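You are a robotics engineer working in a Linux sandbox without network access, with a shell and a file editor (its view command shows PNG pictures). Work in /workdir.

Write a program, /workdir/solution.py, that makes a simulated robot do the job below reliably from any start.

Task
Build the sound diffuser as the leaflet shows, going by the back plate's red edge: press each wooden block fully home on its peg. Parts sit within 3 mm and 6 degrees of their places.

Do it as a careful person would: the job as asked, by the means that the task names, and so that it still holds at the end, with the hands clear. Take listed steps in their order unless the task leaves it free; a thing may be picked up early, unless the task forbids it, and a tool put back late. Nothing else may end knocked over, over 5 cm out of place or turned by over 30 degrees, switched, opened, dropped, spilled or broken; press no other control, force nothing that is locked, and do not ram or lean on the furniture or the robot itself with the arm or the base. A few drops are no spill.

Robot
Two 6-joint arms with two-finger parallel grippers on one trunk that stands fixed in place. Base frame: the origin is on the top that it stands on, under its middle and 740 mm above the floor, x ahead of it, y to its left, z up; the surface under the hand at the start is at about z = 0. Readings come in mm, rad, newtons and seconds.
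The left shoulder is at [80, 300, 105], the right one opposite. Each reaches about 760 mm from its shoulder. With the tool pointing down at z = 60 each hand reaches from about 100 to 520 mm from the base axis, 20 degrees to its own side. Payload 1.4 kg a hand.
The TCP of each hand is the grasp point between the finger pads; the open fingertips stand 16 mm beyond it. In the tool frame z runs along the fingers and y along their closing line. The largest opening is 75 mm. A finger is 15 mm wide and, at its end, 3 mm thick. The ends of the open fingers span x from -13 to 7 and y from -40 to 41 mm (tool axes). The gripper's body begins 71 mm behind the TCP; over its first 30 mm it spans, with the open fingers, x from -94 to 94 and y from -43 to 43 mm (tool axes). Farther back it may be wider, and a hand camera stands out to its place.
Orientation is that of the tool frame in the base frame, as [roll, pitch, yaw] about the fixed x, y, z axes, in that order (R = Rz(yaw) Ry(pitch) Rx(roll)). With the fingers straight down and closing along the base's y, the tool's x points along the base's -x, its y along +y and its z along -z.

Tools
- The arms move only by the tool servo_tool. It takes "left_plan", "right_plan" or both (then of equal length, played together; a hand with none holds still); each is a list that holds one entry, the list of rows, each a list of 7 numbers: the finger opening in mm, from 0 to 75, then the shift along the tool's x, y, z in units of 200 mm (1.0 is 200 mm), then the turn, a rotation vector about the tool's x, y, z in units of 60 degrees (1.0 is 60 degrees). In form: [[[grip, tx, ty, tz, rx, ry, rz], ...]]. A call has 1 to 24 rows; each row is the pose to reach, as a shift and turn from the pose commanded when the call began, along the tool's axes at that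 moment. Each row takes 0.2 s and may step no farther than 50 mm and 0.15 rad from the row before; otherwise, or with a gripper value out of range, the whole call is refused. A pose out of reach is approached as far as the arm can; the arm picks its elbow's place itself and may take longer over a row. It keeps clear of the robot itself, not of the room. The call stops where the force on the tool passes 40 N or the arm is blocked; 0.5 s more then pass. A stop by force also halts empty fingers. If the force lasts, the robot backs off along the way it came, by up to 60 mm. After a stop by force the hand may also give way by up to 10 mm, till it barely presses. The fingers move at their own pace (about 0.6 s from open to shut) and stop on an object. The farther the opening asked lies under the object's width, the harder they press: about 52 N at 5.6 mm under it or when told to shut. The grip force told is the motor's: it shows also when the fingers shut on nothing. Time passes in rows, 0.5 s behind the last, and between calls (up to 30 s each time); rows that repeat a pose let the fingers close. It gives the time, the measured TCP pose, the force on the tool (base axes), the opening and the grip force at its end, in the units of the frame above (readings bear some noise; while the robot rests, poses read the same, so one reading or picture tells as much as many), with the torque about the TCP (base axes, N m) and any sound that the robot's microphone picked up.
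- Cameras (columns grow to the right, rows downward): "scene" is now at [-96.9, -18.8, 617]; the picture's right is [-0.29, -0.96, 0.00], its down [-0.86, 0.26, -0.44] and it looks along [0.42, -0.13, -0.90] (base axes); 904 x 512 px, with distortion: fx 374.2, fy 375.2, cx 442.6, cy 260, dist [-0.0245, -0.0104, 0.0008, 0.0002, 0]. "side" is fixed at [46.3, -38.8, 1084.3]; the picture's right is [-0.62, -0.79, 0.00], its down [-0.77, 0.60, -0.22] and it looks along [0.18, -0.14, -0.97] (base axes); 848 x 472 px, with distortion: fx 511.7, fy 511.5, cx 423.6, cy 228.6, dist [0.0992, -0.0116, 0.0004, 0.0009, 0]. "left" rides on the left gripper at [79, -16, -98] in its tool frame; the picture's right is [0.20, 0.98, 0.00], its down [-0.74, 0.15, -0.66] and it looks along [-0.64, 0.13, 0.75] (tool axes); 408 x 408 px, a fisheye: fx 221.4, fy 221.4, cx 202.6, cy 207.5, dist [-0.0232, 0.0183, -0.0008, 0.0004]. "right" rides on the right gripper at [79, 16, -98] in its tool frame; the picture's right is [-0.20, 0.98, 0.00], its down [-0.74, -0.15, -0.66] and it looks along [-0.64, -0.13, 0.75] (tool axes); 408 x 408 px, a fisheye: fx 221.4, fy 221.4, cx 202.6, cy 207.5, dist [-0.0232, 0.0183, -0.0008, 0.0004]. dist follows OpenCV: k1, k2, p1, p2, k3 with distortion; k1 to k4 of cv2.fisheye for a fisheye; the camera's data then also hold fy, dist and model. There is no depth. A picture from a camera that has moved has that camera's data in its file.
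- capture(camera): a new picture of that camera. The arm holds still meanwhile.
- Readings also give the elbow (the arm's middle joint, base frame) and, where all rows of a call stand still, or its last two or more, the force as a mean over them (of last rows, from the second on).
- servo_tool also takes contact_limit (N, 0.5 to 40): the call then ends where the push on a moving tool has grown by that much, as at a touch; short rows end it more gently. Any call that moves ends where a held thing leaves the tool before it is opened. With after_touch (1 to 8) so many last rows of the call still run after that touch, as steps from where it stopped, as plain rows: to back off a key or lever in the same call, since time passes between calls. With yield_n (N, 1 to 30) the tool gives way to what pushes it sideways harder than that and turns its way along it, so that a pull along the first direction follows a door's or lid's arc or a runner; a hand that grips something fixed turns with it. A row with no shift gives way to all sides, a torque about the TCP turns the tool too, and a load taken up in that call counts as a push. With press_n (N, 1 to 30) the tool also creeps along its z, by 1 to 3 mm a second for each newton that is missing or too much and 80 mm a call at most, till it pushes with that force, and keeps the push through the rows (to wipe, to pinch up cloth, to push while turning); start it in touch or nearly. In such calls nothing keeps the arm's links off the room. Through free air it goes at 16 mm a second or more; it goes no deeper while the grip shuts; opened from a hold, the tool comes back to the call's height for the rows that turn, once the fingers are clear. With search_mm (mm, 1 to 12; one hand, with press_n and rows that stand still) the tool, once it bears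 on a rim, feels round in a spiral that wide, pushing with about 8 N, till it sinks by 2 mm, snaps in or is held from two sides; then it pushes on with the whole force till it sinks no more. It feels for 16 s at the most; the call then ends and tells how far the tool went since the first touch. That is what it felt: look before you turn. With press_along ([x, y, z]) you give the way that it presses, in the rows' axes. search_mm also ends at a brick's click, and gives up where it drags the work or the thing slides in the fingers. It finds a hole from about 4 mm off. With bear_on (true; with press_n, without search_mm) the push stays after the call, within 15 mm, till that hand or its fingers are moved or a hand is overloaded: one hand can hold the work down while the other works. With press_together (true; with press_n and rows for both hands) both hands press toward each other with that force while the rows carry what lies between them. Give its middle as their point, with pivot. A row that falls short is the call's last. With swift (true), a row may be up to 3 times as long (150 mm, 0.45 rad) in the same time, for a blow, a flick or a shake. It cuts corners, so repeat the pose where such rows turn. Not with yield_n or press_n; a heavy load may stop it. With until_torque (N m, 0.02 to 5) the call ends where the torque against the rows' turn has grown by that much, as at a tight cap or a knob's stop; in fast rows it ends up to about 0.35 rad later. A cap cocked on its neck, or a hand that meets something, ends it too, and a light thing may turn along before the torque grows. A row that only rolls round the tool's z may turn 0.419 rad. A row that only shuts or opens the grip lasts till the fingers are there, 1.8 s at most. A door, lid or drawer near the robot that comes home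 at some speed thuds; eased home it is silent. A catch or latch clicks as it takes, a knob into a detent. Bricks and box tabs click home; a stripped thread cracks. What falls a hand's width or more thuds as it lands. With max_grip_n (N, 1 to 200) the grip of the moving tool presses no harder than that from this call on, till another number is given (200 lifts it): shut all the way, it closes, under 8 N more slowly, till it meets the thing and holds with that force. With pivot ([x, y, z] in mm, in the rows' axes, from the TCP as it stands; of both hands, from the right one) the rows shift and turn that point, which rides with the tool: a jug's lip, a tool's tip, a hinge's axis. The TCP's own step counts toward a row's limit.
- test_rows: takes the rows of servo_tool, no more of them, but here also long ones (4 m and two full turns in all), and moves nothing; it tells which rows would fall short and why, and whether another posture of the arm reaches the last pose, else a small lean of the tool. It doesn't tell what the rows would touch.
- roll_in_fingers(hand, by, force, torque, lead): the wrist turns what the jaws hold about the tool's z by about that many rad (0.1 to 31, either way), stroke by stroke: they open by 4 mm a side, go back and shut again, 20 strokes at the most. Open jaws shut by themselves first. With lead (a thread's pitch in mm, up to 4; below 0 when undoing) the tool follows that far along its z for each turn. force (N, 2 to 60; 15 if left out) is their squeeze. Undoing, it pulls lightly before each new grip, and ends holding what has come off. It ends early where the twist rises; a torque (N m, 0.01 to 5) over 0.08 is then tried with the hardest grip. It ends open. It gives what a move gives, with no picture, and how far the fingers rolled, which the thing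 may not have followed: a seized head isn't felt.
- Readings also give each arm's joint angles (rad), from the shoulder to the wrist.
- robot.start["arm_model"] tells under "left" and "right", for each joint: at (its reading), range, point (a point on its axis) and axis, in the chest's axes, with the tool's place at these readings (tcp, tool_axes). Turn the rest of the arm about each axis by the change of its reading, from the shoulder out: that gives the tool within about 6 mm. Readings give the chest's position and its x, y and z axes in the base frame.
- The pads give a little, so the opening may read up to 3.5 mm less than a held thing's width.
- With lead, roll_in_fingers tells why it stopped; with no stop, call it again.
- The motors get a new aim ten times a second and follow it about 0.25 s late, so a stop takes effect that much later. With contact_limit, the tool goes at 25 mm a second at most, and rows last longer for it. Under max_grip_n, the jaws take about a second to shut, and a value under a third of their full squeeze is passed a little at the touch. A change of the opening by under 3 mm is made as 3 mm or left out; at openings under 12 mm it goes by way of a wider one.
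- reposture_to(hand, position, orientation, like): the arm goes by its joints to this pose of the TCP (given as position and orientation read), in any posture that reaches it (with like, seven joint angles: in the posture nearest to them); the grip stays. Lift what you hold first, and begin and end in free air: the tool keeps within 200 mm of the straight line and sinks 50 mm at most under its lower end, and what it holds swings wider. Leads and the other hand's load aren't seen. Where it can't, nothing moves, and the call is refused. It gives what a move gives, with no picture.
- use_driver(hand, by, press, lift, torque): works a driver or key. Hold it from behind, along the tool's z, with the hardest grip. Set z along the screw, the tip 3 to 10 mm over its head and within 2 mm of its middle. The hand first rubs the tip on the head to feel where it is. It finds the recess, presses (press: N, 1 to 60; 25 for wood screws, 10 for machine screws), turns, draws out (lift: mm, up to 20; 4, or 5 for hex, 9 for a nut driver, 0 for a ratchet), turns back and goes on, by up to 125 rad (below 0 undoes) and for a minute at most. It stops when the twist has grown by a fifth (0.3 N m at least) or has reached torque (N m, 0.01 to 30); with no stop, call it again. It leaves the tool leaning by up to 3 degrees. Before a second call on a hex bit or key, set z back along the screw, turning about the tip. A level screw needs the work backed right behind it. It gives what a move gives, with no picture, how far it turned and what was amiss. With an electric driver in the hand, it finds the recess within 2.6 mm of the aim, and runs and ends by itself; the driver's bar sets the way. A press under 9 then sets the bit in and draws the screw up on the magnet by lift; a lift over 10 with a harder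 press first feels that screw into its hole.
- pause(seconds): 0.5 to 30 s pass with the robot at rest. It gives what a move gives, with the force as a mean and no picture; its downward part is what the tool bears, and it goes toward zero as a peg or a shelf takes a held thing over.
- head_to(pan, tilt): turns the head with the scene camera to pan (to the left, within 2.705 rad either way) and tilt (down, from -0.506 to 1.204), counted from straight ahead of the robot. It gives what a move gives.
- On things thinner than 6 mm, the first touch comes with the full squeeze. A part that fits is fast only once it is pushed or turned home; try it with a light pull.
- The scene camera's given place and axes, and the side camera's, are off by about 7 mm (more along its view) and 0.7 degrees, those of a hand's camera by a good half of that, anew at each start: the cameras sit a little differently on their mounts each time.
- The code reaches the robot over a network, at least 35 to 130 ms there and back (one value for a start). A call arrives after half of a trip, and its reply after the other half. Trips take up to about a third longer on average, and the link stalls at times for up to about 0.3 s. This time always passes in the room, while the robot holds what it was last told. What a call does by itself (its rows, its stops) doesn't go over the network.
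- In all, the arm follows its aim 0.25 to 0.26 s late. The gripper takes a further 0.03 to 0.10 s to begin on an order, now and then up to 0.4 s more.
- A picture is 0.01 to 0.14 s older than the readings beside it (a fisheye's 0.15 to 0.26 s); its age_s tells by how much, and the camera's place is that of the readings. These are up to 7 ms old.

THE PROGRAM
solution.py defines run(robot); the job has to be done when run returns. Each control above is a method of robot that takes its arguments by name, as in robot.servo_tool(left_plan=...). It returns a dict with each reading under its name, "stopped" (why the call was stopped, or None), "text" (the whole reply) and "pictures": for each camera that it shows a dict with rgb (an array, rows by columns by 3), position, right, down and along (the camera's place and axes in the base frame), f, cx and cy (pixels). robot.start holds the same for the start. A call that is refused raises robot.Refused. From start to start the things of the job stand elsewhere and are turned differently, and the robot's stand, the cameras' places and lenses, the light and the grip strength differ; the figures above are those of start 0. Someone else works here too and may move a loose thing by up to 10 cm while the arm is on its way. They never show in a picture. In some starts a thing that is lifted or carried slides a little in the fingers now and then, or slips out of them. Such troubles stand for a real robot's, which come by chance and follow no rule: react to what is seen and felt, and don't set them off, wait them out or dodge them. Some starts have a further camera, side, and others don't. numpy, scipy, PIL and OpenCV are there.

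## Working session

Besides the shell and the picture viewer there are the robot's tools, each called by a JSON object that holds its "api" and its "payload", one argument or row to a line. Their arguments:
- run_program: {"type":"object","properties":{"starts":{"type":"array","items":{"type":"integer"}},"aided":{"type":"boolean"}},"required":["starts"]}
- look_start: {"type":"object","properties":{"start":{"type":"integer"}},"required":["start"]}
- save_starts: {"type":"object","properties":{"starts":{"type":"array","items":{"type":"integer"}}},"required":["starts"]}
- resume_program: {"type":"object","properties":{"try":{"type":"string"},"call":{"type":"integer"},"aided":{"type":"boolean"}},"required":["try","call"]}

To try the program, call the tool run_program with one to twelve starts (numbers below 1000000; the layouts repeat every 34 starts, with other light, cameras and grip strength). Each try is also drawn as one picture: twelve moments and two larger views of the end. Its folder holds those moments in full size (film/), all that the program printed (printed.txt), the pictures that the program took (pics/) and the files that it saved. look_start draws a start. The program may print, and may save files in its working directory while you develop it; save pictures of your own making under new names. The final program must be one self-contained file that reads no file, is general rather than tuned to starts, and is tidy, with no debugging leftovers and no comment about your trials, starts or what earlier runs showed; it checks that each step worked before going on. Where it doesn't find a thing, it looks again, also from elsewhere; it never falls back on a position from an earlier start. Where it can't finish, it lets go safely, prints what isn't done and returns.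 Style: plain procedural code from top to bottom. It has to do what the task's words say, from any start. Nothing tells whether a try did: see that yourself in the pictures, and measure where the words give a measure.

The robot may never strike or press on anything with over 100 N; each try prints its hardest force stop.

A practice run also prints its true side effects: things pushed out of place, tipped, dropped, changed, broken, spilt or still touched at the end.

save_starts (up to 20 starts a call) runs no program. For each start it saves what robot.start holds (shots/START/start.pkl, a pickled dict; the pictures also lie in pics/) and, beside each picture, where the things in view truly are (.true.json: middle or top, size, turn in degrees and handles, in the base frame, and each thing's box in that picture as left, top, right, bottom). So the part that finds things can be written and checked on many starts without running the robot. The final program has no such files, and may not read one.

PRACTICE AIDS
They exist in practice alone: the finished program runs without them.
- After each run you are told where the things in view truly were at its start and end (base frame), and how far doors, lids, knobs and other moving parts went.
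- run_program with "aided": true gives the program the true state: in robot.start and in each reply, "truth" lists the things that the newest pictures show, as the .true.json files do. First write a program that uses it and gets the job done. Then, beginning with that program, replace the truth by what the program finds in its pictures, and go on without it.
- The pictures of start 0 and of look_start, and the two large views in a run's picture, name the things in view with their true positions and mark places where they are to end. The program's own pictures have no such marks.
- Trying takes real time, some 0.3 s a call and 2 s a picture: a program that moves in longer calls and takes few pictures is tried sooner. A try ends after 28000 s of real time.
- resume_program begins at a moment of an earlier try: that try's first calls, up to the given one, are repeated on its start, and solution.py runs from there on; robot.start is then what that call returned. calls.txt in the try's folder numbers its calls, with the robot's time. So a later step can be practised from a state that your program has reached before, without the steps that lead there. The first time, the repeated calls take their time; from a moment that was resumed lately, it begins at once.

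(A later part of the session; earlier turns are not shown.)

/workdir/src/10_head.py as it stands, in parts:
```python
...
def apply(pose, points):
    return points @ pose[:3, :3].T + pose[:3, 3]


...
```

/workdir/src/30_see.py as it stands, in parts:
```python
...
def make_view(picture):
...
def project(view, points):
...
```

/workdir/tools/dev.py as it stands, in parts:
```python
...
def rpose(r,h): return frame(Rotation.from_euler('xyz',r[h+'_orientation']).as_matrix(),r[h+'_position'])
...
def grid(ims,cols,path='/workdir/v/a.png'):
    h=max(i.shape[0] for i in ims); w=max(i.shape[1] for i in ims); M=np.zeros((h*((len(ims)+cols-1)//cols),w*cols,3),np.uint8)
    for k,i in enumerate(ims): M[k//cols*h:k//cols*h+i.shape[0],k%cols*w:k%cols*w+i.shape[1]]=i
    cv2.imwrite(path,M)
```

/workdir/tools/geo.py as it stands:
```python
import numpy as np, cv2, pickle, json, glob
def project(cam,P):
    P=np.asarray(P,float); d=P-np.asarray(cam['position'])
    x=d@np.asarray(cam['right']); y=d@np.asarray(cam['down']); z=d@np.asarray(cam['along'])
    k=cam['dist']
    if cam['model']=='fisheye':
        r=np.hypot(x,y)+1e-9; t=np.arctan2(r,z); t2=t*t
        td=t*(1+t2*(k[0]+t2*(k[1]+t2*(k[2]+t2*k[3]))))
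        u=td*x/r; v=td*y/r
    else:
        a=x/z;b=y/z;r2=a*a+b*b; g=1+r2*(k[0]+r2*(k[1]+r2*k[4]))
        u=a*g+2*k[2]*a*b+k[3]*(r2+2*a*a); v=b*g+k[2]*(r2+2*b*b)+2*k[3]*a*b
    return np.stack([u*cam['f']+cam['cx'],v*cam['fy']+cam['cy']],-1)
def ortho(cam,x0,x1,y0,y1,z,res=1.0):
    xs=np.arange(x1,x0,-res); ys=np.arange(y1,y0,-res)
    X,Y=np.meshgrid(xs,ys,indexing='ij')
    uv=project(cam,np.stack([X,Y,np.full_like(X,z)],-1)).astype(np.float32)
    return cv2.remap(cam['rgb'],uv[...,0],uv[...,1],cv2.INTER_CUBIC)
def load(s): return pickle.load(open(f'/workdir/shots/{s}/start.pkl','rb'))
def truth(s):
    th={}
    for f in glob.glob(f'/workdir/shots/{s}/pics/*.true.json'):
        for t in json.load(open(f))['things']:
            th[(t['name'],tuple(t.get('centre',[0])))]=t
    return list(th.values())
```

```bash
cd /workdir && cat src/30_see.py exp/base.py exp/e2.py tools/dev.py
```

```text
# ---------------------------------------------------------------- pictures

def make_view(picture):
    u, _, v = np.linalg.svd(np.array([picture["right"], picture["down"], picture["along"]], float).T)
    rgb = np.asarray(picture["rgb"]).astype(np.float32)
    view = {"pose": frame(u @ v, picture["position"]), "cov": None,
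            "rgb": cv2.GaussianBlur(rgb, (0, 0), 0.6),
            "focal": np.array([picture["f"], picture.get("fy", picture["f"])]),
            "centre": np.array([picture["cx"], picture["cy"]]),
            "dist": np.r_[picture.get("dist", []), np.zeros(5)],
            "fisheye": picture.get("model") == "fisheye"}
    usable = np.zeros(rgb.shape[:2], np.uint8)
    usable[4:-4, 4:-4] = 1
    if view["fisheye"]:
        rows, columns = np.indices(usable.shape)
        usable[np.hypot(columns - picture["cx"], rows - picture["cy"]) > 1.07 * picture["f"]] = 0
    view["usable"] = usable
    return view


def project(view, points):
    local = (points - view["pose"][:3, 3]) @ view["pose"][:3, :3]
    x, y, z, k = local[..., 0], local[..., 1], local[..., 2], view["dist"]
    if view["fisheye"]:
        radius = np.hypot(x, y) + 1e-9
        angle = np.arctan2(radius, z)
        s = np.minimum(angle * angle, 2.0)
        gain = angle * (1 + s * (k[0] + s * (k[1] + s * (k[2] + s * k[3])))) / radius
        u, v = gain * x, gain * y
    else:
        x, y = x / np.maximum(z, 1.0), y / np.maximum(z, 1.0)
        s = np.minimum(x * x + y * y, 2.5)
        gain = 1 + s * (k[0] + s * (k[1] + s * k[4]))
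        u = x * gain + 2 * k[2] * x * y + k[3] * (s + 2 * x * x)
        v = y * gain + k[2] * (s + 2 * y * y) + 2 * k[3] * x * y
    return np.stack([u, v], -1) * view["focal"] + view["centre"]


def interpolate(image, pixels):
    flat = pixels.reshape(-1, 2).astype(np.float32)
    grid = np.concatenate([flat, np.zeros((1024 - len(flat) % 1024, 2), np.float32)]).reshape(-1, 1024, 2)
    values = cv2.remap(image, grid, None, cv2.INTER_LINEAR, borderMode=cv2.BORDER_REPLICATE)
    return values.reshape((-1,) + image.shape[2:])[:len(flat)].reshape(pixels.shape[:-1] + image.shape[2:])


def nearest(image, pixels, *channel):
    columns = np.clip(pixels[..., 0] + 0.5, 0, image.shape[1] - 1).astype(int)
    rows = np.clip(pixels[..., 1] + 0.5, 0, image.shape[0] - 1).astype(int)
    return image[(rows, columns) + channel]


def blot(view, points, margin):
    """Mark the part of a picture that the hull of some points covers as unusable."""
    pairs = np.array(np.triu_indices(len(points), 1))
    parts = np.linspace(0, 1, 5)[:, None, None]
    pixels = project(view, points[pairs[0]] * parts + points[pairs[1]] * (1 - parts))
    hull = cv2.convexHull(np.clip(pixels, -3000, 3000).reshape(-1, 2).round().astype(np.int32))
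    cv2.fillConvexPoly(view["usable"], hull, 0)
    cv2.polylines(view["usable"], [hull], True, 0, 2 * margin + 1)


def in_sight(view, points, boxes):
    """Which points lie in the usable picture with no box before them."""
    seen = nearest(view["usable"], project(view, points)) > 0
    if boxes:
        eye = view["pose"][:3, 3]
        seen &= ray_entry(eye, points, boxes).min(1) > 1 - 1.5 / np.linalg.norm(points - eye, axis=1)
    return seen


def board_colour(view, plate, boxes):
    """Colour of the grey board in a picture, or None if too little of it shows."""
    x, y = np.meshgrid(np.arange(-120, 121, 12.0), np.r_[-355:-120:12.0, 125:356:12.0])
    points = apply(plate, np.c_[x.ravel(), y.ravel(), np.full(x.size, BOARD_TOP + 1)])
    colours = np.log(nearest(view["rgb"], project(view, points[in_sight(view, points, boxes)])) + 4)
    colours = colours[np.ptp(colours, axis=1) < 0.35]
    if len(colours) < 60:
        return None
    light = colours.mean(1, keepdims=True)
    return np.exp(np.median(colours - light, 0) + np.median(light))


def read_colours(view, white):
    """Give each pixel its probability of showing each material."""
    rgb = cv2.GaussianBlur(view["rgb"], (0, 0), 0.6) + 4
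    logs = np.log(rgb / white.astype(np.float32))
    light = logs.mean(-1)
    yellow = logs[..., 1] - logs[..., 2]
    features = (logs[..., 0] - logs[..., 1] - 0.35 * yellow, yellow + 0.12 * light, light)
    grain = (1.2 / rgb[..., 1]) ** 2
    odds = []
    for means, sigmas in MATERIALS.values():
        variances = [grain + s * s for s in sigmas]
        distance = sum((f - m) ** 2 / v for f, m, v in zip(features, means, variances))
        odds.append((1 + distance / 6) ** -4.5 / np.sqrt(variances[0] * variances[1] * variances[2]))
    odds = np.stack(odds, -1)
    view["material"] = odds / (odds.sum(-1, keepdims=True) + 0.15)
    view["white"] = white


# ---------------------------------------------------------------- fitting boxes to pictures

EDGE_SAMPLES = 8
ALONG_EDGE = np.exp(-0.5 * (np.subtract.outer(np.arange(EDGE_SAMPLES), np.arange(EDGE_SAMPLES)) / 1.5) ** 2)


@functools.lru_cache(maxsize=None)
def edge_model(half):
    """Pieces of a box's edges: sample points, normals of the two faces, direction."""
    points, normals, directions = [], [], []
    for a in range(3):
        b, c, axes = (a + 1) % 3, (a + 2) % 3, np.eye(3)
        pieces = int(np.ceil(half[a] / 26))
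        steps = np.linspace(-1, 1, pieces * EDGE_SAMPLES) * (half[a] - min(2.5, 0.3 * half[a]))
        for first in (axes[b], -axes[b]):
            for second in (axes[c], -axes[c]):
                for row in steps.reshape(pieces, EDGE_SAMPLES):
                    points.append(row[:, None] * axes[a] + half[b] * first + half[c] * second)
                    normals.append((first, second))
                    directions.append(axes[a])
    return np.array(points), np.array(normals), np.array(directions)


def visible_edges(view, boxes, others):
    """The edges of the boxes as a view should show them; the other boxes only hide things."""
    eye, parts = view["pose"][:3, 3], []
    for i, box in enumerate(boxes):
        points, normals, directions = edge_model(tuple(box["half"]))
        axes = box["pose"][:3, :3]
        to_eye = (eye - box["pose"][:3, 3]) @ axes - points[:, EDGE_SAMPLES // 2]
        facing = np.einsum("sjk,sk->sj", normals, to_eye) / np.linalg.norm(to_eye, axis=1)[:, None]
        outline = facing.min(1) < 0
        keep = (facing.max(1) > 0) & (outline | ((facing.min(1) > 0.15) & (box["half"][0] > 10)))
        if box["kind"] not in LENGTH:
            keep &= normals[:, :, 2].max(1) > 0
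            outline = keep
        parts.append((np.full(keep.sum(), i), apply(box["pose"], points[keep]), directions[keep] @ axes.T,
                      normals[keep].sum(1) @ axes.T, outline[keep]))
    owner, points, direction, outward, outline = (np.concatenate(p) for p in zip(*parts))
    pixels = project(view, points)
    seen = nearest(view["usable"], pixels) > 0
    shown = seen.sum(1) > 1
    owner, points, direction, outward, outline, pixels, seen = (
        a[shown] for a in (owner, points, direction, outward, outline, pixels, seen))
    along = project(view, points + 0.5 * direction[:, None]) - pixels
    normal = along[..., ::-1] * (1, -1) / (np.linalg.norm(along, axis=-1, keepdims=True) + 1e-9)
    side = ((project(view, points + 0.5 * outward[:, None]) - pixels) * normal).sum(-1, keepdims=True)
    kinds = np.array([MATERIAL_INDEX.get(b["kind"], -1) for b in boxes + others])
    outline = np.repeat(outline[:, None], EDGE_SAMPLES, 1)
    for grow in (0.8, -0.8):
        probes = (points + grow * outward[:, None]).reshape(-1, 3)
        entry = ray_entry(eye, probes, boxes + others)
        entry[np.arange(len(probes)), np.repeat(owner, EDGE_SAMPLES)] = np.inf
        first = entry.min(1).reshape(seen.shape)
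        seen = seen & (first > 1 - 2.5 / np.linalg.norm(points - eye, axis=-1))
        if grow > 0:
            behind = kinds[entry.argmin(1)].reshape(seen.shape)
            outline = outline & ~(np.isfinite(first) & (behind == kinds[owner][:, None]))
    spacing = np.linalg.norm(pixels[:, -1] - pixels[:, 0], axis=-1) / (EDGE_SAMPLES - 1)
    return {"owner": owner, "points": points, "pixels": pixels, "normal": normal * np.where(side < 0, -1, 1),
            "outline": outline, "seen": seen, "material": kinds[owner],
            "share": seen * np.minimum(spacing / 4, 1)[:, None]}


def find_edges(view, edges, reach):
    """How many pixels off each expected edge the real one lies, and how well it shows."""
    steps = np.arange(-reach - 2.5, reach + 2.6, 0.5)
    normal = edges["normal"][:, :, None]
    pixels = edges["pixels"][:, :, None] + normal * steps[:, None]
    blend = ALONG_EDGE * edges["seen"][:, None, :]
    blend = blend / (blend.sum(-1, keepdims=True) + 1e-6)
    sideways = normal[..., ::-1] * (0.8, -0.8)
    colours = (interpolate(view["rgb"], pixels + sideways) + interpolate(view["rgb"], pixels - sideways)) / 2
    colours = (blend @ colours.reshape(len(blend), EDGE_SAMPLES, 3 * len(steps))).reshape(colours.shape)
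    slope = np.linalg.norm(colours[:, :, 2:] - colours[:, :, :-2], axis=-1)
    before, here, after = slope[..., 2:-4], slope[..., 3:-3], slope[..., 4:-2]
    contrast = here / (colours[:, :, 4:-4].mean(-1) + 0.3 * view["white"].mean())
    own = blend @ nearest(view["material"], pixels, edges["material"][:, None, None])
    inner, outer = own[..., :-8], own[..., 8:]
    likely = (0.08 + inner) * np.where(edges["outline"][..., None], 1.15 - outer, 0.3 + 0.7 * outer)
    score = np.sqrt(contrast) * likely * np.exp(-0.5 * (steps[4:-4] / reach) ** 2) * (here >= before) * (here >= after)
    best = score.argmax(-1)[..., None]
    before, here, after, contrast, likely, score = (
        np.take_along_axis(a, best, -1)[..., 0] for a in (before, here, after, contrast, likely, score))
    fraction = np.clip(0.5 * (before - after) / np.minimum(before - 2 * here + after, -1e-9), -0.5, 0.5)
    quality = np.clip((contrast - 0.025) / 0.1, 0, 1) * np.minimum(0.15 + 1.7 * likely, 1) * (score > 0)
    return steps[4:-4][best[..., 0]] + 0.5 * fraction, quality * edges["seen"]


def fit(views, boxes, others, reaches):
    """Move those views and boxes that have a covariance till the boxes' edges match the pictures.

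    Each box gets "shown", how much of its edges is in view, and "support", the part that was found.
    Returns the new covariances of what was moved, views first.
    """
    movers = [m for m in views + boxes if m["cov"] is not None]
    column = {id(m): 6 * i for i, m in enumerate(movers)}
    guesses = [m["pose"] for m in movers]
    prior = np.zeros((6 * len(movers), 6 * len(movers)))
    for i, mover in enumerate(movers):
        prior[6 * i:6 * i + 6, 6 * i:6 * i + 6] = np.linalg.inv(mover["cov"])
    for reach in reaches:
        parts = []
        for view in views:
            edges = visible_edges(view, boxes, others)
            gap, quality = find_edges(view, edges, reach)
            seen = edges["seen"]
            points, normal = edges["points"][seen], edges["normal"][seen]
            owner = edges["owner"][np.nonzero(seen)[0]]
            pull = ((project(view, points + 0.1 * np.eye(3)[:, None]) - edges["pixels"][seen]) * normal).sum(-1).T / 0.1
            slopes = np.zeros((len(points), len(prior)))
            for mover, rows, sign in [(view, owner >= 0, -1)] + [(b, owner == i, 1) for i, b in enumerate(boxes)]:
                if id(mover) in column and rows.any():
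                    lever = np.cross(points[rows] - mover["pose"][:3, 3], pull[rows])
                    slopes[rows, column[id(mover)]:column[id(mover)] + 6] = sign * np.hstack([pull[rows], lever])
            parts.append((slopes, gap[seen], quality[seen], edges["share"][seen], owner))
        slopes, gap, quality, share, owner = (np.concatenate(p) for p in zip(*parts))
        drift = np.concatenate([offset(g, m["pose"]) for g, m in zip(guesses, movers)] + [[]])
        step, scale = np.zeros(len(prior)), max(0.45, reach / 4)
        for width in (3 * scale, 1.5 * scale, scale, scale):
            weight = quality * share / (1 + ((gap - slopes @ step) / width) ** 2) ** 2 / scale ** 2
            information = slopes.T @ (slopes * weight[:, None]) + prior
            step = np.linalg.solve(information, slopes.T @ (weight * gap) + prior @ drift)
        for i, mover in enumerate(movers):
            mover["pose"] = nudge(mover["pose"], step[6 * i:6 * i + 6])
    found = np.minimum(2 * quality, 1) * np.exp(-0.5 * ((gap - slopes @ step) / 0.7) ** 2)
    for i, box in enumerate(boxes):
        box["shown"] = share[owner == i].sum()
        box["support"] = (share * found)[owner == i].sum() / (box["shown"] + 1e-6)
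    covariance = np.linalg.inv(information)
    return [covariance[6 * i:6 * i + 6, 6 * i:6 * i + 6] for i in range(len(movers))]


def aim_view(view, boxes, others, reach):
    """Turn a view coarsely, so that the boxes' outlines enclose their colours."""
    edges = visible_edges(view, boxes, others)
    use = edges["seen"] & edges["outline"]
    if use.sum() < 20:
        return
    pick = np.linspace(0, use.sum() - 1, min(use.sum(), 350)).astype(int)
    points, normal, share = (edges[k][use][pick] for k in ("points", "normal", "share"))
    material = edges["material"][np.nonzero(use)[0]][pick]
    values, vectors = np.linalg.eigh(view["cov"])
    origin, random = view["pose"], np.random.default_rng(0)
    best = np.zeros(6)
    for width, band in ((1.0, reach), (0.45, 0.6 * reach), (0.2, 2.5), (0.1, 2.0)):
        tries = best + np.vstack([np.zeros(6), width * random.standard_normal((250, 6))])
        steps = (tries * np.sqrt(values)) @ vectors.T
        turns = Rotation.from_rotvec(steps[:, 3:]).as_matrix()
        pixels = project(view, (points - origin[:3, 3] - steps[:, None, :3]) @ turns + origin[:3, 3])
        inner = nearest(view["material"], pixels - band * normal, material)
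        outer = nearest(view["material"], pixels + band * normal, material)
        best = tries[((inner * (1.2 - outer)) @ share / share.sum() - 0.004 * (tries ** 2).sum(1)).argmax()]
    view["pose"] = nudge(origin, vectors @ (best * np.sqrt(values)))


def plate_boxes(plate, cells):
    """The back plate, its red edge and the pegs in the given cells."""
    edge = STRIP - PLATE_HALF
    boxes = [span_box("plate", plate, (edge, -PLATE_HALF, BOARD_TOP), (PLATE_HALF, PLATE_HALF, PLATE_TOP)),
             span_box("red", plate, (-PLATE_HALF, -PLATE_HALF, BOARD_TOP), (edge, PLATE_HALF, PLATE_TOP))]
    for cell in cells:
        peg = plate @ shift(np.r_[PEG_XY[cell], (PLATE_TOP + PEG_TOP) / 2])
        boxes.append(make_box("beige", peg, (PEG_HALF, PEG_HALF, (PEG_TOP - PLATE_TOP) / 2)))
    return boxes


def find_plate(view):
    """Rough pose of the back plate, by its pegs and its red edge; None if it isn't in the picture."""
    xs, ys = np.arange(-50, 750, 2.0), np.arange(-800, 800, 2.0)
    x, y = np.meshgrid(xs, ys, indexing="ij")
    pixels = project(view, np.stack([x, y, np.full_like(x, (PLATE_TOP + PEG_TOP) / 2)], -1))
    above = np.log(interpolate(view["rgb"], pixels) + 8)
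    light = cv2.GaussianBlur(above[..., :2].mean(-1), (0, 0), 1.2)
    ring = cv2.circle(np.zeros((23, 23), np.uint8), (11, 11), 10, 1, 1)
    pegs = cv2.GaussianBlur(np.clip(light - cv2.dilate(light, ring), 0, 0.6) * nearest(view["usable"], pixels), (0, 0), 1)
    red = cv2.GaussianBlur(np.clip(above[..., 0] - above[..., 1] - 0.6, 0, 0.5), (0, 0), 1.5)
    marks = ((pegs, np.array(list(PEG_XY.values()))), (red, np.array([(-100, y) for y in (-75, -25, 25, 75)])))
    best, plate, rim = 3.0, None, 70
    for heading in np.arange(0, 360, 3) * DEG:
        axes = rot(heading * EZ)
        score = sum(image[rim + i:i - rim, rim + j:j - rim]
                    for image, points in marks for i, j in np.round(points @ axes[:2, :2].T / 2).astype(int))
        if score.max() > best:
            i, j = np.unravel_index(score.argmax(), score.shape)
            best, plate = score.max(), frame(axes, (xs[i + rim], ys[j + rim], 0))
    return plate


import time, pickle, math
import numpy as np, cv2
from scipy.spatial.transform import Rotation as Rot
def rv(v): return Rot.from_rotvec(np.asarray(v,float)).as_matrix()
def logr(R): return Rot.from_matrix(R).as_rotvec()
def T(R,p):
    M=np.eye(4); M[:3,:3]=R; M[:3,3]=p; return M
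def inv(M): return T(M[:3,:3].T,-M[:3,:3].T@M[:3,3])
DOWN=np.diag([-1.,1,-1])
def toolR(yaw,pitch,roll=0):
    return rv([0,0,np.radians(yaw)])@rv([0,-np.radians(pitch),0])@rv([np.radians(roll),0,0])@DOWN
def pose(r,h): return T(Rot.from_euler('xyz',r[h+'_orientation']).as_matrix(),r[h+'_position'])
class S: pass
LOG=[]
def call(name,tag='',**kw):
    t=time.time()
    r=getattr(S.robot,name)(**kw)
    e={k:v for k,v in r.items()}
    e['call']=name; e['kw']=kw; e['tag']=tag; e['real']=time.time()-t; e['cmd']={h:c.copy() for h,c in S.cmd.items()}
    LOG.append(e)
    if 'left_position' in r: S.last=r
    return r
def init(robot):
    S.robot=robot; S.last=robot.start; S.cmd={h:pose(robot.start,h) for h in ('left','right')}; S.grip={'left':75,'right':75}
    LOG.append(dict(robot.start,call='start',tag='',kw={},cmd=dict(S.cmd),real=0))
def rows_to(h,A,B,step=35,astep=0.13,grip=None):
    D=inv(A)@B; v=logr(D[:3,:3]); n=max(1,int(np.ceil(max(np.linalg.norm(D[:3,3])/step,np.linalg.norm(v)/astep))))
    return [A@T(rv(v*i/n),D[:3,3]*i/n) for i in range(1,n+1)]
def send(h,poses,grip=None,tag='',**kw):
    if grip is not None: S.grip[h]=grip
    for i in range(0,len(poses),24):
        rows=[]
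        for P in poses[i:i+24]:
            D=inv(S.cmd[h])@P
            rows.append([float(S.grip[h])]+list(map(float,D[:3,3]/200))+list(map(float,logr(D[:3,:3])/np.radians(60))))
        S.cmd[h]=P
        r=call('servo_tool',tag=tag,**{h+'_plan':[rows]},**kw)
        if r['stopped']:
            print('STOP',tag,r['stopped']); break
    return r
def move(h,B,step=35,astep=0.13,hold=1,**kw):
    return send(h,rows_to(h,S.cmd[h],B,step,astep)+[B]*hold,**kw)
def show(h,tag=''):
    M=pose(S.last,h); C=S.cmd[h]
    print(tag,'t',S.last['t'],'pos',np.round(M[:3,3],1),'err',np.round(M[:3,3]-C[:3,3],1),'aerr',np.round(np.degrees(logr(M[:3,:3]@C[:3,:3].T)),1),'F',S.last[h+'_contact_force'],'w',S.last[h+'_width'],'ff',S.last[h+'_finger_force'],'real %.1f'%LOG[-1]['real'])
def save(): pickle.dump(LOG,open('log.pkl','wb'))
def jmove(h,q,hold=1,tag='',**kw):
    q0=ik(h,S.cmd[h]); A=fk(h,q0); B=fk(h,q)
    n=1
    while True:
        P=fk(h,q0+np.linspace(0,1,n+1)[:,None]*(q-q0))
        d=max(max(np.linalg.norm(o[:3])/35,np.linalg.norm(o[3:])/0.12) for o in [offset(b,a) for a,b in zip(P[:-1],P[1:])])
        if d<=1: break
        n+=1
    return send(h,list(P[1:])+[P[-1]]*hold,tag=tag,**kw)
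def go(h,p,yaw,pitch,**kw):
    q=ik(h,T(toolR(yaw,pitch),p)); assert joint_room(q)>0.03,(p,yaw,pitch,q)
    return jmove(h,q,**kw)
def run(robot):
    init(robot)
    try:
        call('head_to',pan=-0.1,tilt=1.05)
        go('right',[200,-480,200],0,25); go('right',[260,-200,200],30,30); go('right',[170,-110,80],100,0)
        go('left',[250,290,120],0,0); go('left',[150,290,80],60,0)
        for g in (75,58,42,25,0,75):
            for h in ('right','left'):
                send(h,[S.cmd[h]]*4,grip=g); call('capture',camera=h,tag='finger'); show(h,'g')
        go('left',[260,290,200],0,40)
        h='right'
        go(h,[260,-200,200],30,30)
        go('left',[250,120,210],-90,60); 
        for yaw,pit,p in ((0,20,[330,-80,180]),(45,20,[330,-80,180]),(90,25,[300,-60,180]),(125,20,[250,-60,160]),(90,70,[250,-60,220])):
            go(h,p,yaw,pit); show(h)
            for c in ('left','scene','side','right'): call('capture',camera=c,tag='shape')
        go('left',[300,290,200],0,40)
        go(h,[300,-160,200],0,30); go(h,[300,-160,90],0,20)
        q0=ik(h,S.cmd[h])
        for j in range(6):
            for a in (4,3,2,1,0,-1,-2,-4,-3,-2,-1,0,1,2,0):
                q=q0.copy(); q[j]+=a*DEG*(0.5 if j==0 else 1)
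                jmove(h,q); call('capture',camera=h,tag='hys%d'%j)
    finally: save()
import sys,glob,pickle,json,os,time
sys.path.insert(0,'/workdir/tools')
import numpy as np
np.set_printoptions(suppress=True,linewidth=200,precision=2)
for _f in sorted(glob.glob('/workdir/src/[0-9]*.py')): exec(compile(open(_f).read(),_f,'exec'))
from geo import load, truth
STARTS=[s for s in sorted(int(x) for x in os.listdir('/workdir/shots')) if os.path.exists(f'/workdir/shots/{s}/start.pkl')]
def plate_y(s): return {11:-60,22:-110,27:-110}.get(s%34,-160)
def tpose(t):
    R=rot([0,0,np.radians(t['yaw'])])
    if t['tilt']>45: R=R@rot([0,np.pi/2,0])
    return frame(R,t['centre'])
def tblocks(tr): return [make_block(t['name'].split()[0],tpose(t)) for t in tr if 'block' in t['name']]
def rpose(r,h): return frame(Rotation.from_euler('xyz',r[h+'_orientation']).as_matrix(),r[h+'_position'])
PAL=np.array([(120,220,240),(0,120,255),(160,160,0),(40,60,130),(0,0,255),(255,170,170),(70,70,70),(0,160,0)],float)
def labels(v): return np.clip(v['material']@PAL*(0.5+0.5*v['usable'][...,None]),0,255).astype(np.uint8)
def draw(v,boxes,others=[],k=2,col=(0,255,0),im=None,gain=1.0):
    if im is None: im=cv2.resize(np.clip(gain*v['rgb'][...,::-1]*(0.6+0.4*v['usable'][...,None]),0,255).astype(np.uint8),None,fx=k,fy=k,interpolation=cv2.INTER_CUBIC)
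    if boxes:
        e=visible_edges(v,boxes,others)
        for p in e['pixels'][e['seen']]: cv2.circle(im,(int((p[0]+.5)*k*16-8),int((p[1]+.5)*k*16-8)),8,col,-1,cv2.LINE_AA,4)
    return im
def grid(ims,cols,path='/workdir/v/a.png'):
    h=max(i.shape[0] for i in ims); w=max(i.shape[1] for i in ims); M=np.zeros((h*((len(ims)+cols-1)//cols),w*cols,3),np.uint8)
    for k,i in enumerate(ims): M[k//cols*h:k//cols*h+i.shape[0],k%cols*w:k%cols*w+i.shape[1]]=i
    cv2.imwrite(path,M)
```

```bash
cd /workdir && cat tools/geo.py && cat runs/005_start0/printed.txt | cut -c1-200 && python -c "
exec(open('tools/dev.py').read())
L=pickle.load(open('runs/005_start0/log.pkl','rb'))
ims=[]
for i,e in enumerate(L):
    if e['call']=='capture' and e['tag']=='finger':
        for c,p in e['pictures'].items(): ims.append(np.asarray(p['rgb'])[...,::-1])
grid([ims[i] for i in (0,2,4,6,8,10,1,5,9)],3)
"
```

```text
import numpy as np, cv2, pickle, json, glob
def project(cam,P):
    P=np.asarray(P,float); d=P-np.asarray(cam['position'])
    x=d@np.asarray(cam['right']); y=d@np.asarray(cam['down']); z=d@np.asarray(cam['along'])
    k=cam['dist']
    if cam['model']=='fisheye':
        r=np.hypot(x,y)+1e-9; t=np.arctan2(r,z); t2=t*t
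        td=t*(1+t2*(k[0]+t2*(k[1]+t2*(k[2]+t2*k[3]))))
        u=td*x/r; v=td*y/r
    else:
        a=x/z;b=y/z;r2=a*a+b*b; g=1+r2*(k[0]+r2*(k[1]+r2*k[4]))
        u=a*g+2*k[2]*a*b+k[3]*(r2+2*a*a); v=b*g+k[2]*(r2+2*b*b)+2*k[3]*a*b
    return np.stack([u*cam['f']+cam['cx'],v*cam['fy']+cam['cy']],-1)
def ortho(cam,x0,x1,y0,y1,z,res=1.0):
    xs=np.arange(x1,x0,-res); ys=np.arange(y1,y0,-res)
    X,Y=np.meshgrid(xs,ys,indexing='ij')
    uv=project(cam,np.stack([X,Y,np.full_like(X,z)],-1)).astype(np.float32)
    return cv2.remap(cam['rgb'],uv[...,0],uv[...,1],cv2.INTER_CUBIC)
def load(s): return pickle.load(open(f'/workdir/shots/{s}/start.pkl','rb'))
def truth(s):
    th={}
    for f in glob.glob(f'/workdir/shots/{s}/pics/*.true.json'):
        for t in json.load(open(f))['things']:
            th[(t['name'],tuple(t.get('centre',[0])))]=t
    return list(th.values())
g t 13.7 pos [ 168.9 -108.8   84. ] err [-1.1  1.2  4. ] aerr [ 0.9  0.5 -0.7] F [0.9, -0.1, 2.5] w 75.0 ff 0.1 real 0.8
g t 15.1 pos [170.  292.9  95. ] err [20.   2.9 15. ] aerr [ -0.   -0.9 -12.7] F [4.1, -1.8, 2.6] w 75.0 ff 0.2 real 0.8
g t 16.7 pos [ 168.8 -108.9   83.6] err [-1.2  1.1  3.6] aerr [ 0.6  0.5 -0.7] F [0.2, -0.7, 1.2] w 58.0 ff 0.0 real 0.7
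g t 18.3 pos [169.8 293.3  94.7] err [19.8  3.3 14.7] aerr [ -0.   -0.9 -12.6] F [2.7, -1.2, 2.2] w 58.0 ff 0.2 real 1.1
g t 19.9 pos [ 168.8 -108.7   83.3] err [-1.2  1.3  3.3] aerr [ 0.7  0.6 -0.7] F [1.6, 0.3, 1.8] w 42.0 ff 0.1 real 0.7
g t 21.5 pos [169.4 293.5  94.6] err [19.4  3.5 14.6] aerr [ -0.   -0.7 -12.4] F [2.3, -1.3, 1.8] w 42.0 ff 0.1 real 0.7
g t 23.1 pos [ 168.7 -108.5   83. ] err [-1.3  1.5  3. ] aerr [ 0.7  0.5 -0.7] F [0.3, 1.2, 2.4] w 25.0 ff 0.0 real 0.6
g t 24.7 pos [169.3 293.4  94.8] err [19.3  3.4 14.8] aerr [  0.   -1.  -12.4] F [3.0, 0.3, 2.2] w 25.0 ff 0.1 real 1.1
g t 26.3 pos [ 168.8 -108.3   82.8] err [-1.2  1.7  2.8] aerr [ 0.7  0.5 -0.6] F [0.1, 0.8, 2.2] w 0.0 ff 40.1 real 0.7
g t 27.9 pos [169.  293.4  94.6] err [19.   3.4 14.6] aerr [  0.1  -1.  -12.4] F [1.1, 0.2, 1.2] w 0.0 ff 39.9 real 0.7
g t 29.7 pos [ 168.7 -108.5   82.6] err [-1.3  1.5  2.6] aerr [ 0.7  0.5 -0.6] F [1.5, 0.6, 1.4] w 75.0 ff 0.0 real 0.7
g t 31.5 pos [168.9 293.3  94.5] err [18.9  3.3 14.5] aerr [ -0.   -0.9 -12.2] F [1.4, -1.2, 1.5] w 74.8 ff 0.0 real 0.7
 t 43.1 pos [329.1 -80.7 177.6] err [-0.9 -0.7 -2.4] aerr [0.7 0.1 1.4] F [-2.9, -3.8, -3.8] w 75.0 ff 0.0 real 1.4
 t 45.5 pos [330.4 -79.6 176. ] err [ 0.4  0.4 -4. ] aerr [-1.2  0.7 -1. ] F [2.2, 3.4, 3.7] w 75.0 ff 0.0 real 1.9
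 t 47.9 pos [307.8 -58.8 176.1] err [ 7.8  1.2 -3.9] aerr [-0.7 -0.3 -1.4] F [4.1, 2.0, 2.2] w 75.0 ff 0.1 real 1.9
 t 50.0 pos [256.4 -58.  156.5] err [ 6.4  2.  -3.5] aerr [-0.6 -0.4 -1.2] F [3.8, 3.2, 2.2] w 75.0 ff 0.1 real 1.8
 t 53.4 pos [252.  -59.8 218. ] err [ 2.   0.2 -2. ] aerr [-1.1 -0.2 -0.5] F [2.3, 1.4, 1.8] w 75.0 ff 0.0 real 2.4
```

View /workdir/v/a.png

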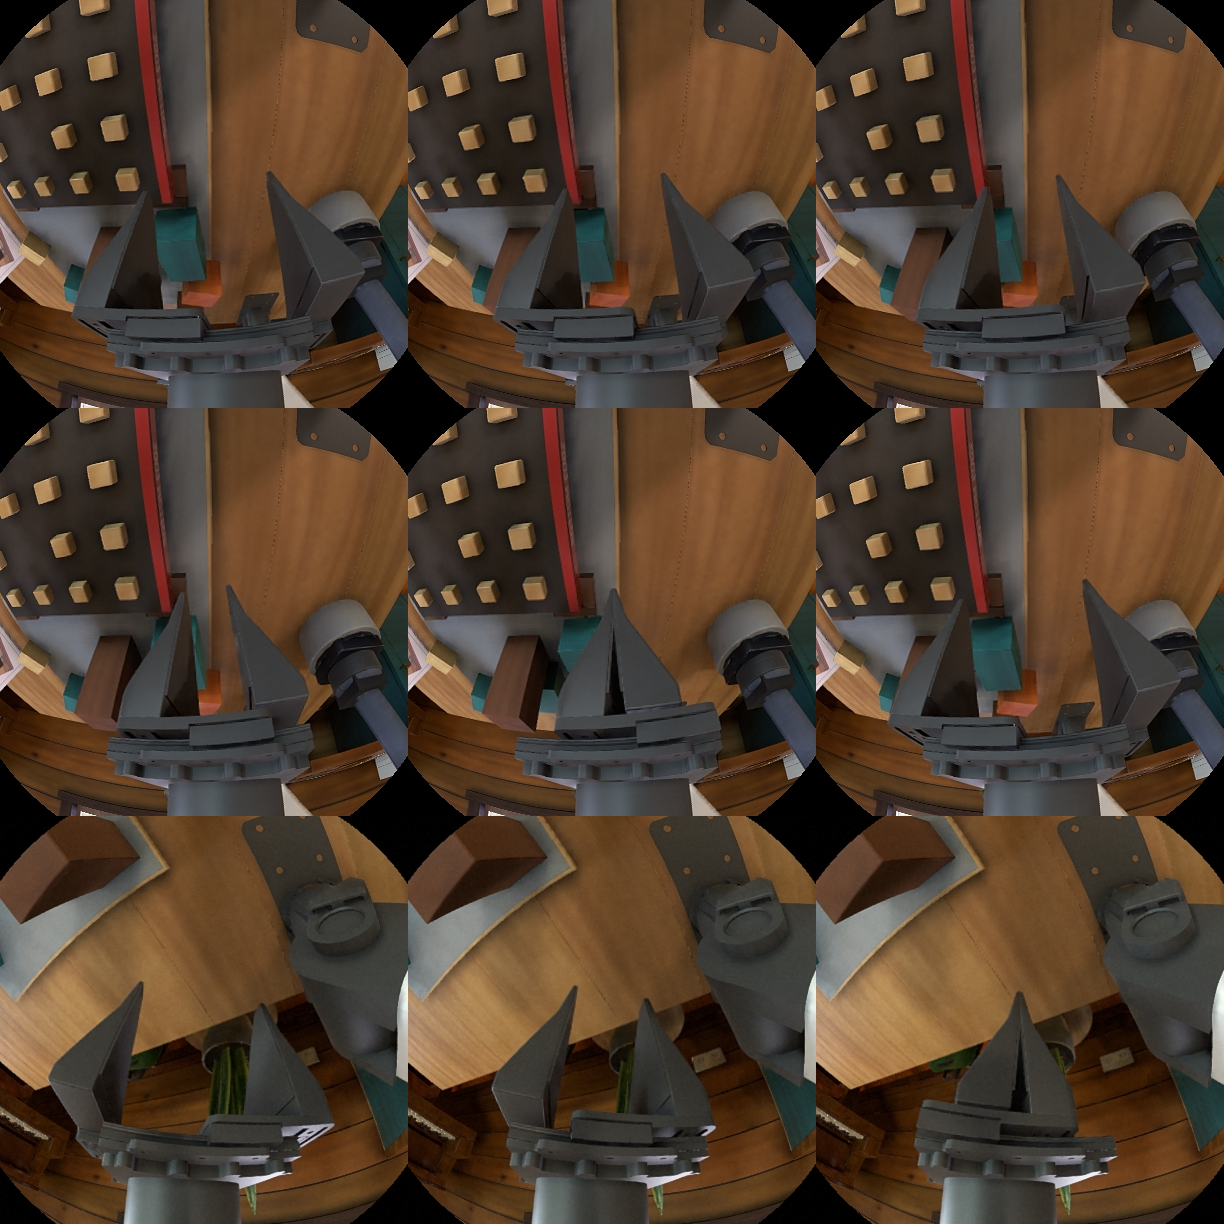

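```bash
cd /workdir && python -c "
exec(open('tools/dev.py').read())
L=pickle.load(open('runs/005_start0/log.pkl','rb'))
ims=[]
last=None
for i,e in enumerate(L):
    if 'left_position' in e: last=e
    if e['call']=='capture' and e['tag']=='shape':
        for c,p in e['pictures'].items():
            if c in('left','scene'):
                v=make_view(p); P=rpose(last,'right'); c0=project(v,apply(P,np.array([[-20,0,-70.]])))[0]
                w=130 if c=='left' else 110
                M=np.array([[200/w,0,200-c0[0]*200/w],[0,200/w,200-c0[1]*200/w]])
                im=cv2.warpAffine(np.asarray(p['rgb'])[...,::-1],M,(400,400),flags=cv2.INTER_CUBIC)
                im=np.clip(255*(im/255.)**0.7,0,255).astype(np.uint8)
                ims.append(im)
grid(ims[0::2]+ims[1::2],5)
"
```

```text
(no output)
```

View /workdir/v/a.png

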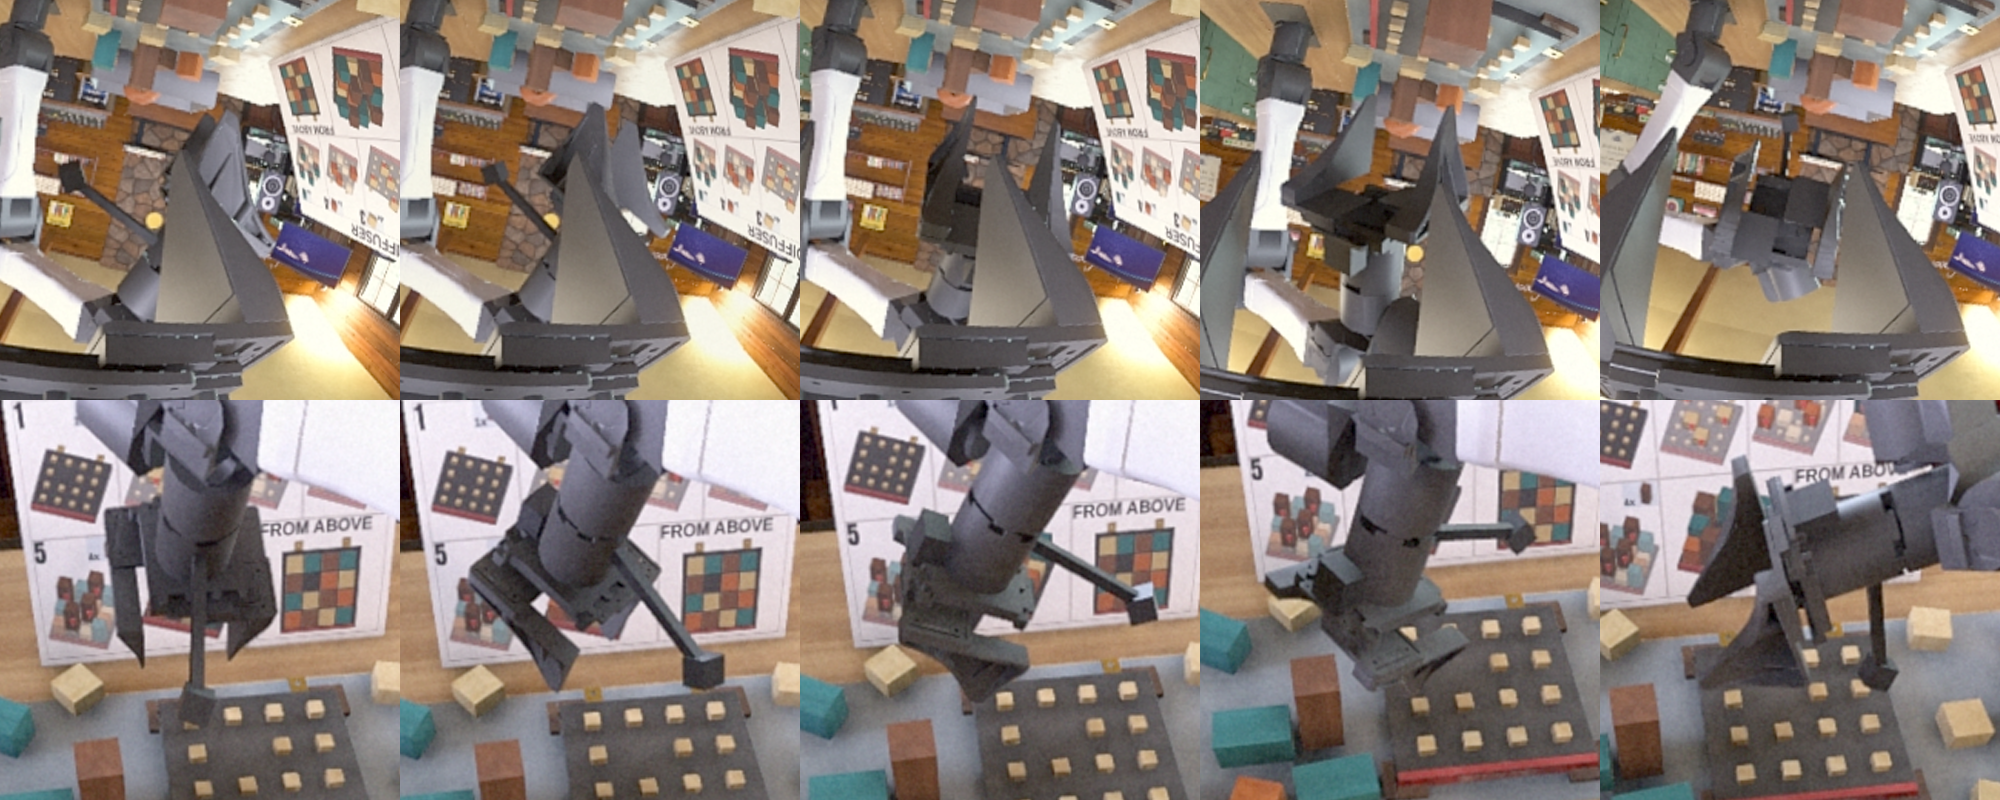

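```bash
cd /workdir && cat tools/cal2.py | head -60; python - <<'E'
exec(open('tools/dev.py').read())
L=pickle.load(open('runs/005_start0/log.pkl','rb'))
print(L[0].keys())
print([ (e['call'],e['tag']) for e in L[-4:]])
print(L[-2]['text'][:1500])
print(L[-1]['pictures']['right'].keys())
print(truth(0)[:2])
E
```

```text
import sys; sys.path.insert(0,'tools'); sys.path.insert(0,'exp')
import pickle
from vcore import *
from scipy.optimize import least_squares
from scipy.spatial.transform import Rotation as Rot
L=pickle.load(open('runs/004_start0/log.pkl','rb')); init=pickle.load(open('/tmp/init.pkl','rb'))
gamma=float(sys.argv[1])
G=np.array([(1.5-r,1.5-c) for r in range(4) for c in range(4) if (r,c)!=(1,1)])
tr=[t for t in L[0]['truth'] if 'block' in t['name']]
names='pitch pegw ptop pegtop cx cy half strip bx0 bx1 by0 by1 grow'.split()
g0=np.array([45.5,16,28,41,295,-160,100,9,172,416,-522,202,0.])
def tpose(t):
    R=rot([0,0,np.radians(t['yaw'])])
    if t['tilt']>45: R=R@rot([0,np.pi/2,0])
    return frame(R,t['centre'])
def model(g):
    p,w,zt,zp,cx,cy,h,st,x0,x1,y0,y1,gr=g; B=[]
    def box(lo,hi,**k): lo=np.array(lo);hi=np.array(hi); B.append(dict(pose=frame(np.eye(3),(lo+hi)/2),half=(hi-lo)/2,**k))
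    for a,b in G: box([cx+a*p-w/2,cy+b*p-w/2,zt],[cx+a*p+w/2,cy+b*p+w/2,zp],crease=False)
    box([cx-h+st,cy-h,12],[cx+h,cy+h,zt]); box([cx-h,cy-h,12],[cx-h+st,cy+h,zt+0.01]); box([x0,y0,0],[x1,y1,12])
    for t in tr: B.append(dict(pose=tpose(t),half=np.array(t['size'])/2+gr))
    return B
views=[]
for i,M in init[:15]:
    v=make_view(L[i]['pictures']['right']); v['pose']=M; views.append(v)
for i in (2,6): views.append(make_view(L[i]['pictures']['scene'])); views[-1]['pose']=nudge(views[-1]['pose'],np.zeros(6))
mask=np.zeros((408,408),np.float32); cv2.fillPoly(mask,[np.array([[0,330],[70,290],[140,183],[155,183],[165,300],[262,300],[258,165],[275,165],[370,265],[408,330],[408,408],[0,408]])],1)
views=views[:15]
g=g0.copy()
for it,reach in enumerate((4,3,2,2,1.5)):
    B=model(g); data=[]
    for v in views:
        e=edge_points(v,B,range(len(B)),mask); off,st=measure(v,e,reach,gamma)
        ok=e['ok']&(st>0.03**gamma*2)
        own=np.repeat(e['own'],K).reshape(ok.shape)[ok]; h=np.array([b['half'] for b in B])[own]
        # board and plate: top edges only
        u=e['loc'][ok]/h; keep=~(np.isin(own,(15,16,17))&(u[:,2]<0.99))
        data.append((own[keep],u[keep],(e['uv']+e['n']*off[...,None])[ok][keep],e['n'][ok][keep]))
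    def res(x):
        B=model(x[:len(g)]); poses=np.array([b['pose'] for b in B]); hs=np.array([b['half'] for b in B]); r=[]
        for k,(v,(own,u,m,n)) in enumerate(zip(views,data)):
            P=np.einsum('nij,nj->ni',poses[own,:3,:3],u*hs[own])+poses[own,:3,3]
            r.append(((project(dict(v,pose=nudge(v['pose'],x[len(g)+6*k:][:6])),P)-m)*n).sum(1))
        return np.concatenate(r)
    r=least_squares(res,np.r_[g,np.zeros(6*len(views))],loss='cauchy',f_scale=0.4,x_scale=np.r_[np.ones(len(g)),np.tile([1,1,1,.005,.005,.005],len(views))],max_nfev=8)
    g=r.x[:len(g)]
    for k,v in enumerate(views): v['pose']=nudge(v['pose'],r.x[len(g)+6*k:][:6])
    print(it,len(r.fun),np.median(np.abs(r.fun)),dict(zip(names,np.round(g,2).tolist())))
ims=[]
for v,(own,u,m,n) in list(zip(views,data))[::2][:6]:
    im=cv2.resize(v['rgb'][...,::-1].astype(np.uint8),None,fx=1.5,fy=1.5,interpolation=cv2.INTER_CUBIC)
    e=edge_points(v,model(g),range(len(B)),mask)
    for p in e['uv'][e['ok']]: im[int((p[1]+.5)*1.5),int((p[0]+.5)*1.5)]=(0,255,0)
    ims.append(im)
cv2.imwrite('v/a.png',np.vstack([np.hstack(ims[:3]),np.hstack(ims[3:])]))
pickle.dump([(i,v['pose']) for (i,_),v in zip(init,views)],open('/tmp/fit.pkl','wb'))
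dict_keys(['stopped', 'text', 't', 'left_position', 'left_orientation', 'left_contact_force', 'left_moment', 'left_width', 'left_finger_force', 'left_joint angles', 'left_elbow', 'right_position', 'right_orientation', 'right_contact_force', 'right_moment', 'right_width', 'right_finger_force', 'right_joint angles', 'right_elbow', 'chest position', 'chest axes', 'head pan, tilt', 'truth', 'pictures', 'arm_model', 'call', 'tag', 'kw', 'cmd', 'real'])
[('servo_tool', ''), ('capture', 'hys5'), ('servo_tool', ''), ('capture', 'hys5')]
t: 153.3
left_position: [309.4, 262.6, 210.5]
left_orientation: [-3.14, 0.686, 2.925]
left_contact_force: [-0.3, 0.6, 0.6]
left_moment: [0.01, 0.01, -0.06]
left_width: 74.8
left_finger_force: 0.0
left_joint angles: [0.12, -0.483, 0.0, 1.948, 0.993, 1.51, -0.073]
left_elbow: [-42.0, 311.9, 339.0]
right_position: [295.0, -160.0, 85.0]
right_orientation: [-3.138, 0.326, 3.134]
right_contact_force: [1.1, 0.8, 0.3]
right_moment: [0.04, 0.08, -0.02]
right_width: 75.0
right_finger_force: 0.1
right_joint angles: [0.562, -0.096, 0.0, 2.066, 0.894, 1.747, 0.545]
right_elbow: [55.0, -302.7, 368.0]
right joints allow a turn about the tool's z of: [1.571, -2.793]
chest position: [0.1, -0.1, 105.1]
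chest axes: [[1.0, 0.0, 0.0], [0.0, 1.0, 0.0], [0.0, 0.0, 1.0]]
head pan, tilt: [-0.099, 1.052]
dict_keys(['position', 'right', 'down', 'along', 'f', 'cx', 'cy', 'fy', 'dist', 'model', 'age_s', 'rgb'])
[{'name': 'orange diffuser block', 'centre': [363.0, -438.0, 37.0], 'size': [42.0, 42.0, 50.0], 'yaw': -61.0, 'tilt': 0, 'foot_top_z': [12.0, 62.0]}, {'name': 'brown diffuser block', 'centre': [269.0, 8.0, 62.0], 'size': [42.0, 42.0, 100.0], 'yaw': -87.0, 'tilt': 0, 'foot_top_z': [12.0, 112.0]}]
```

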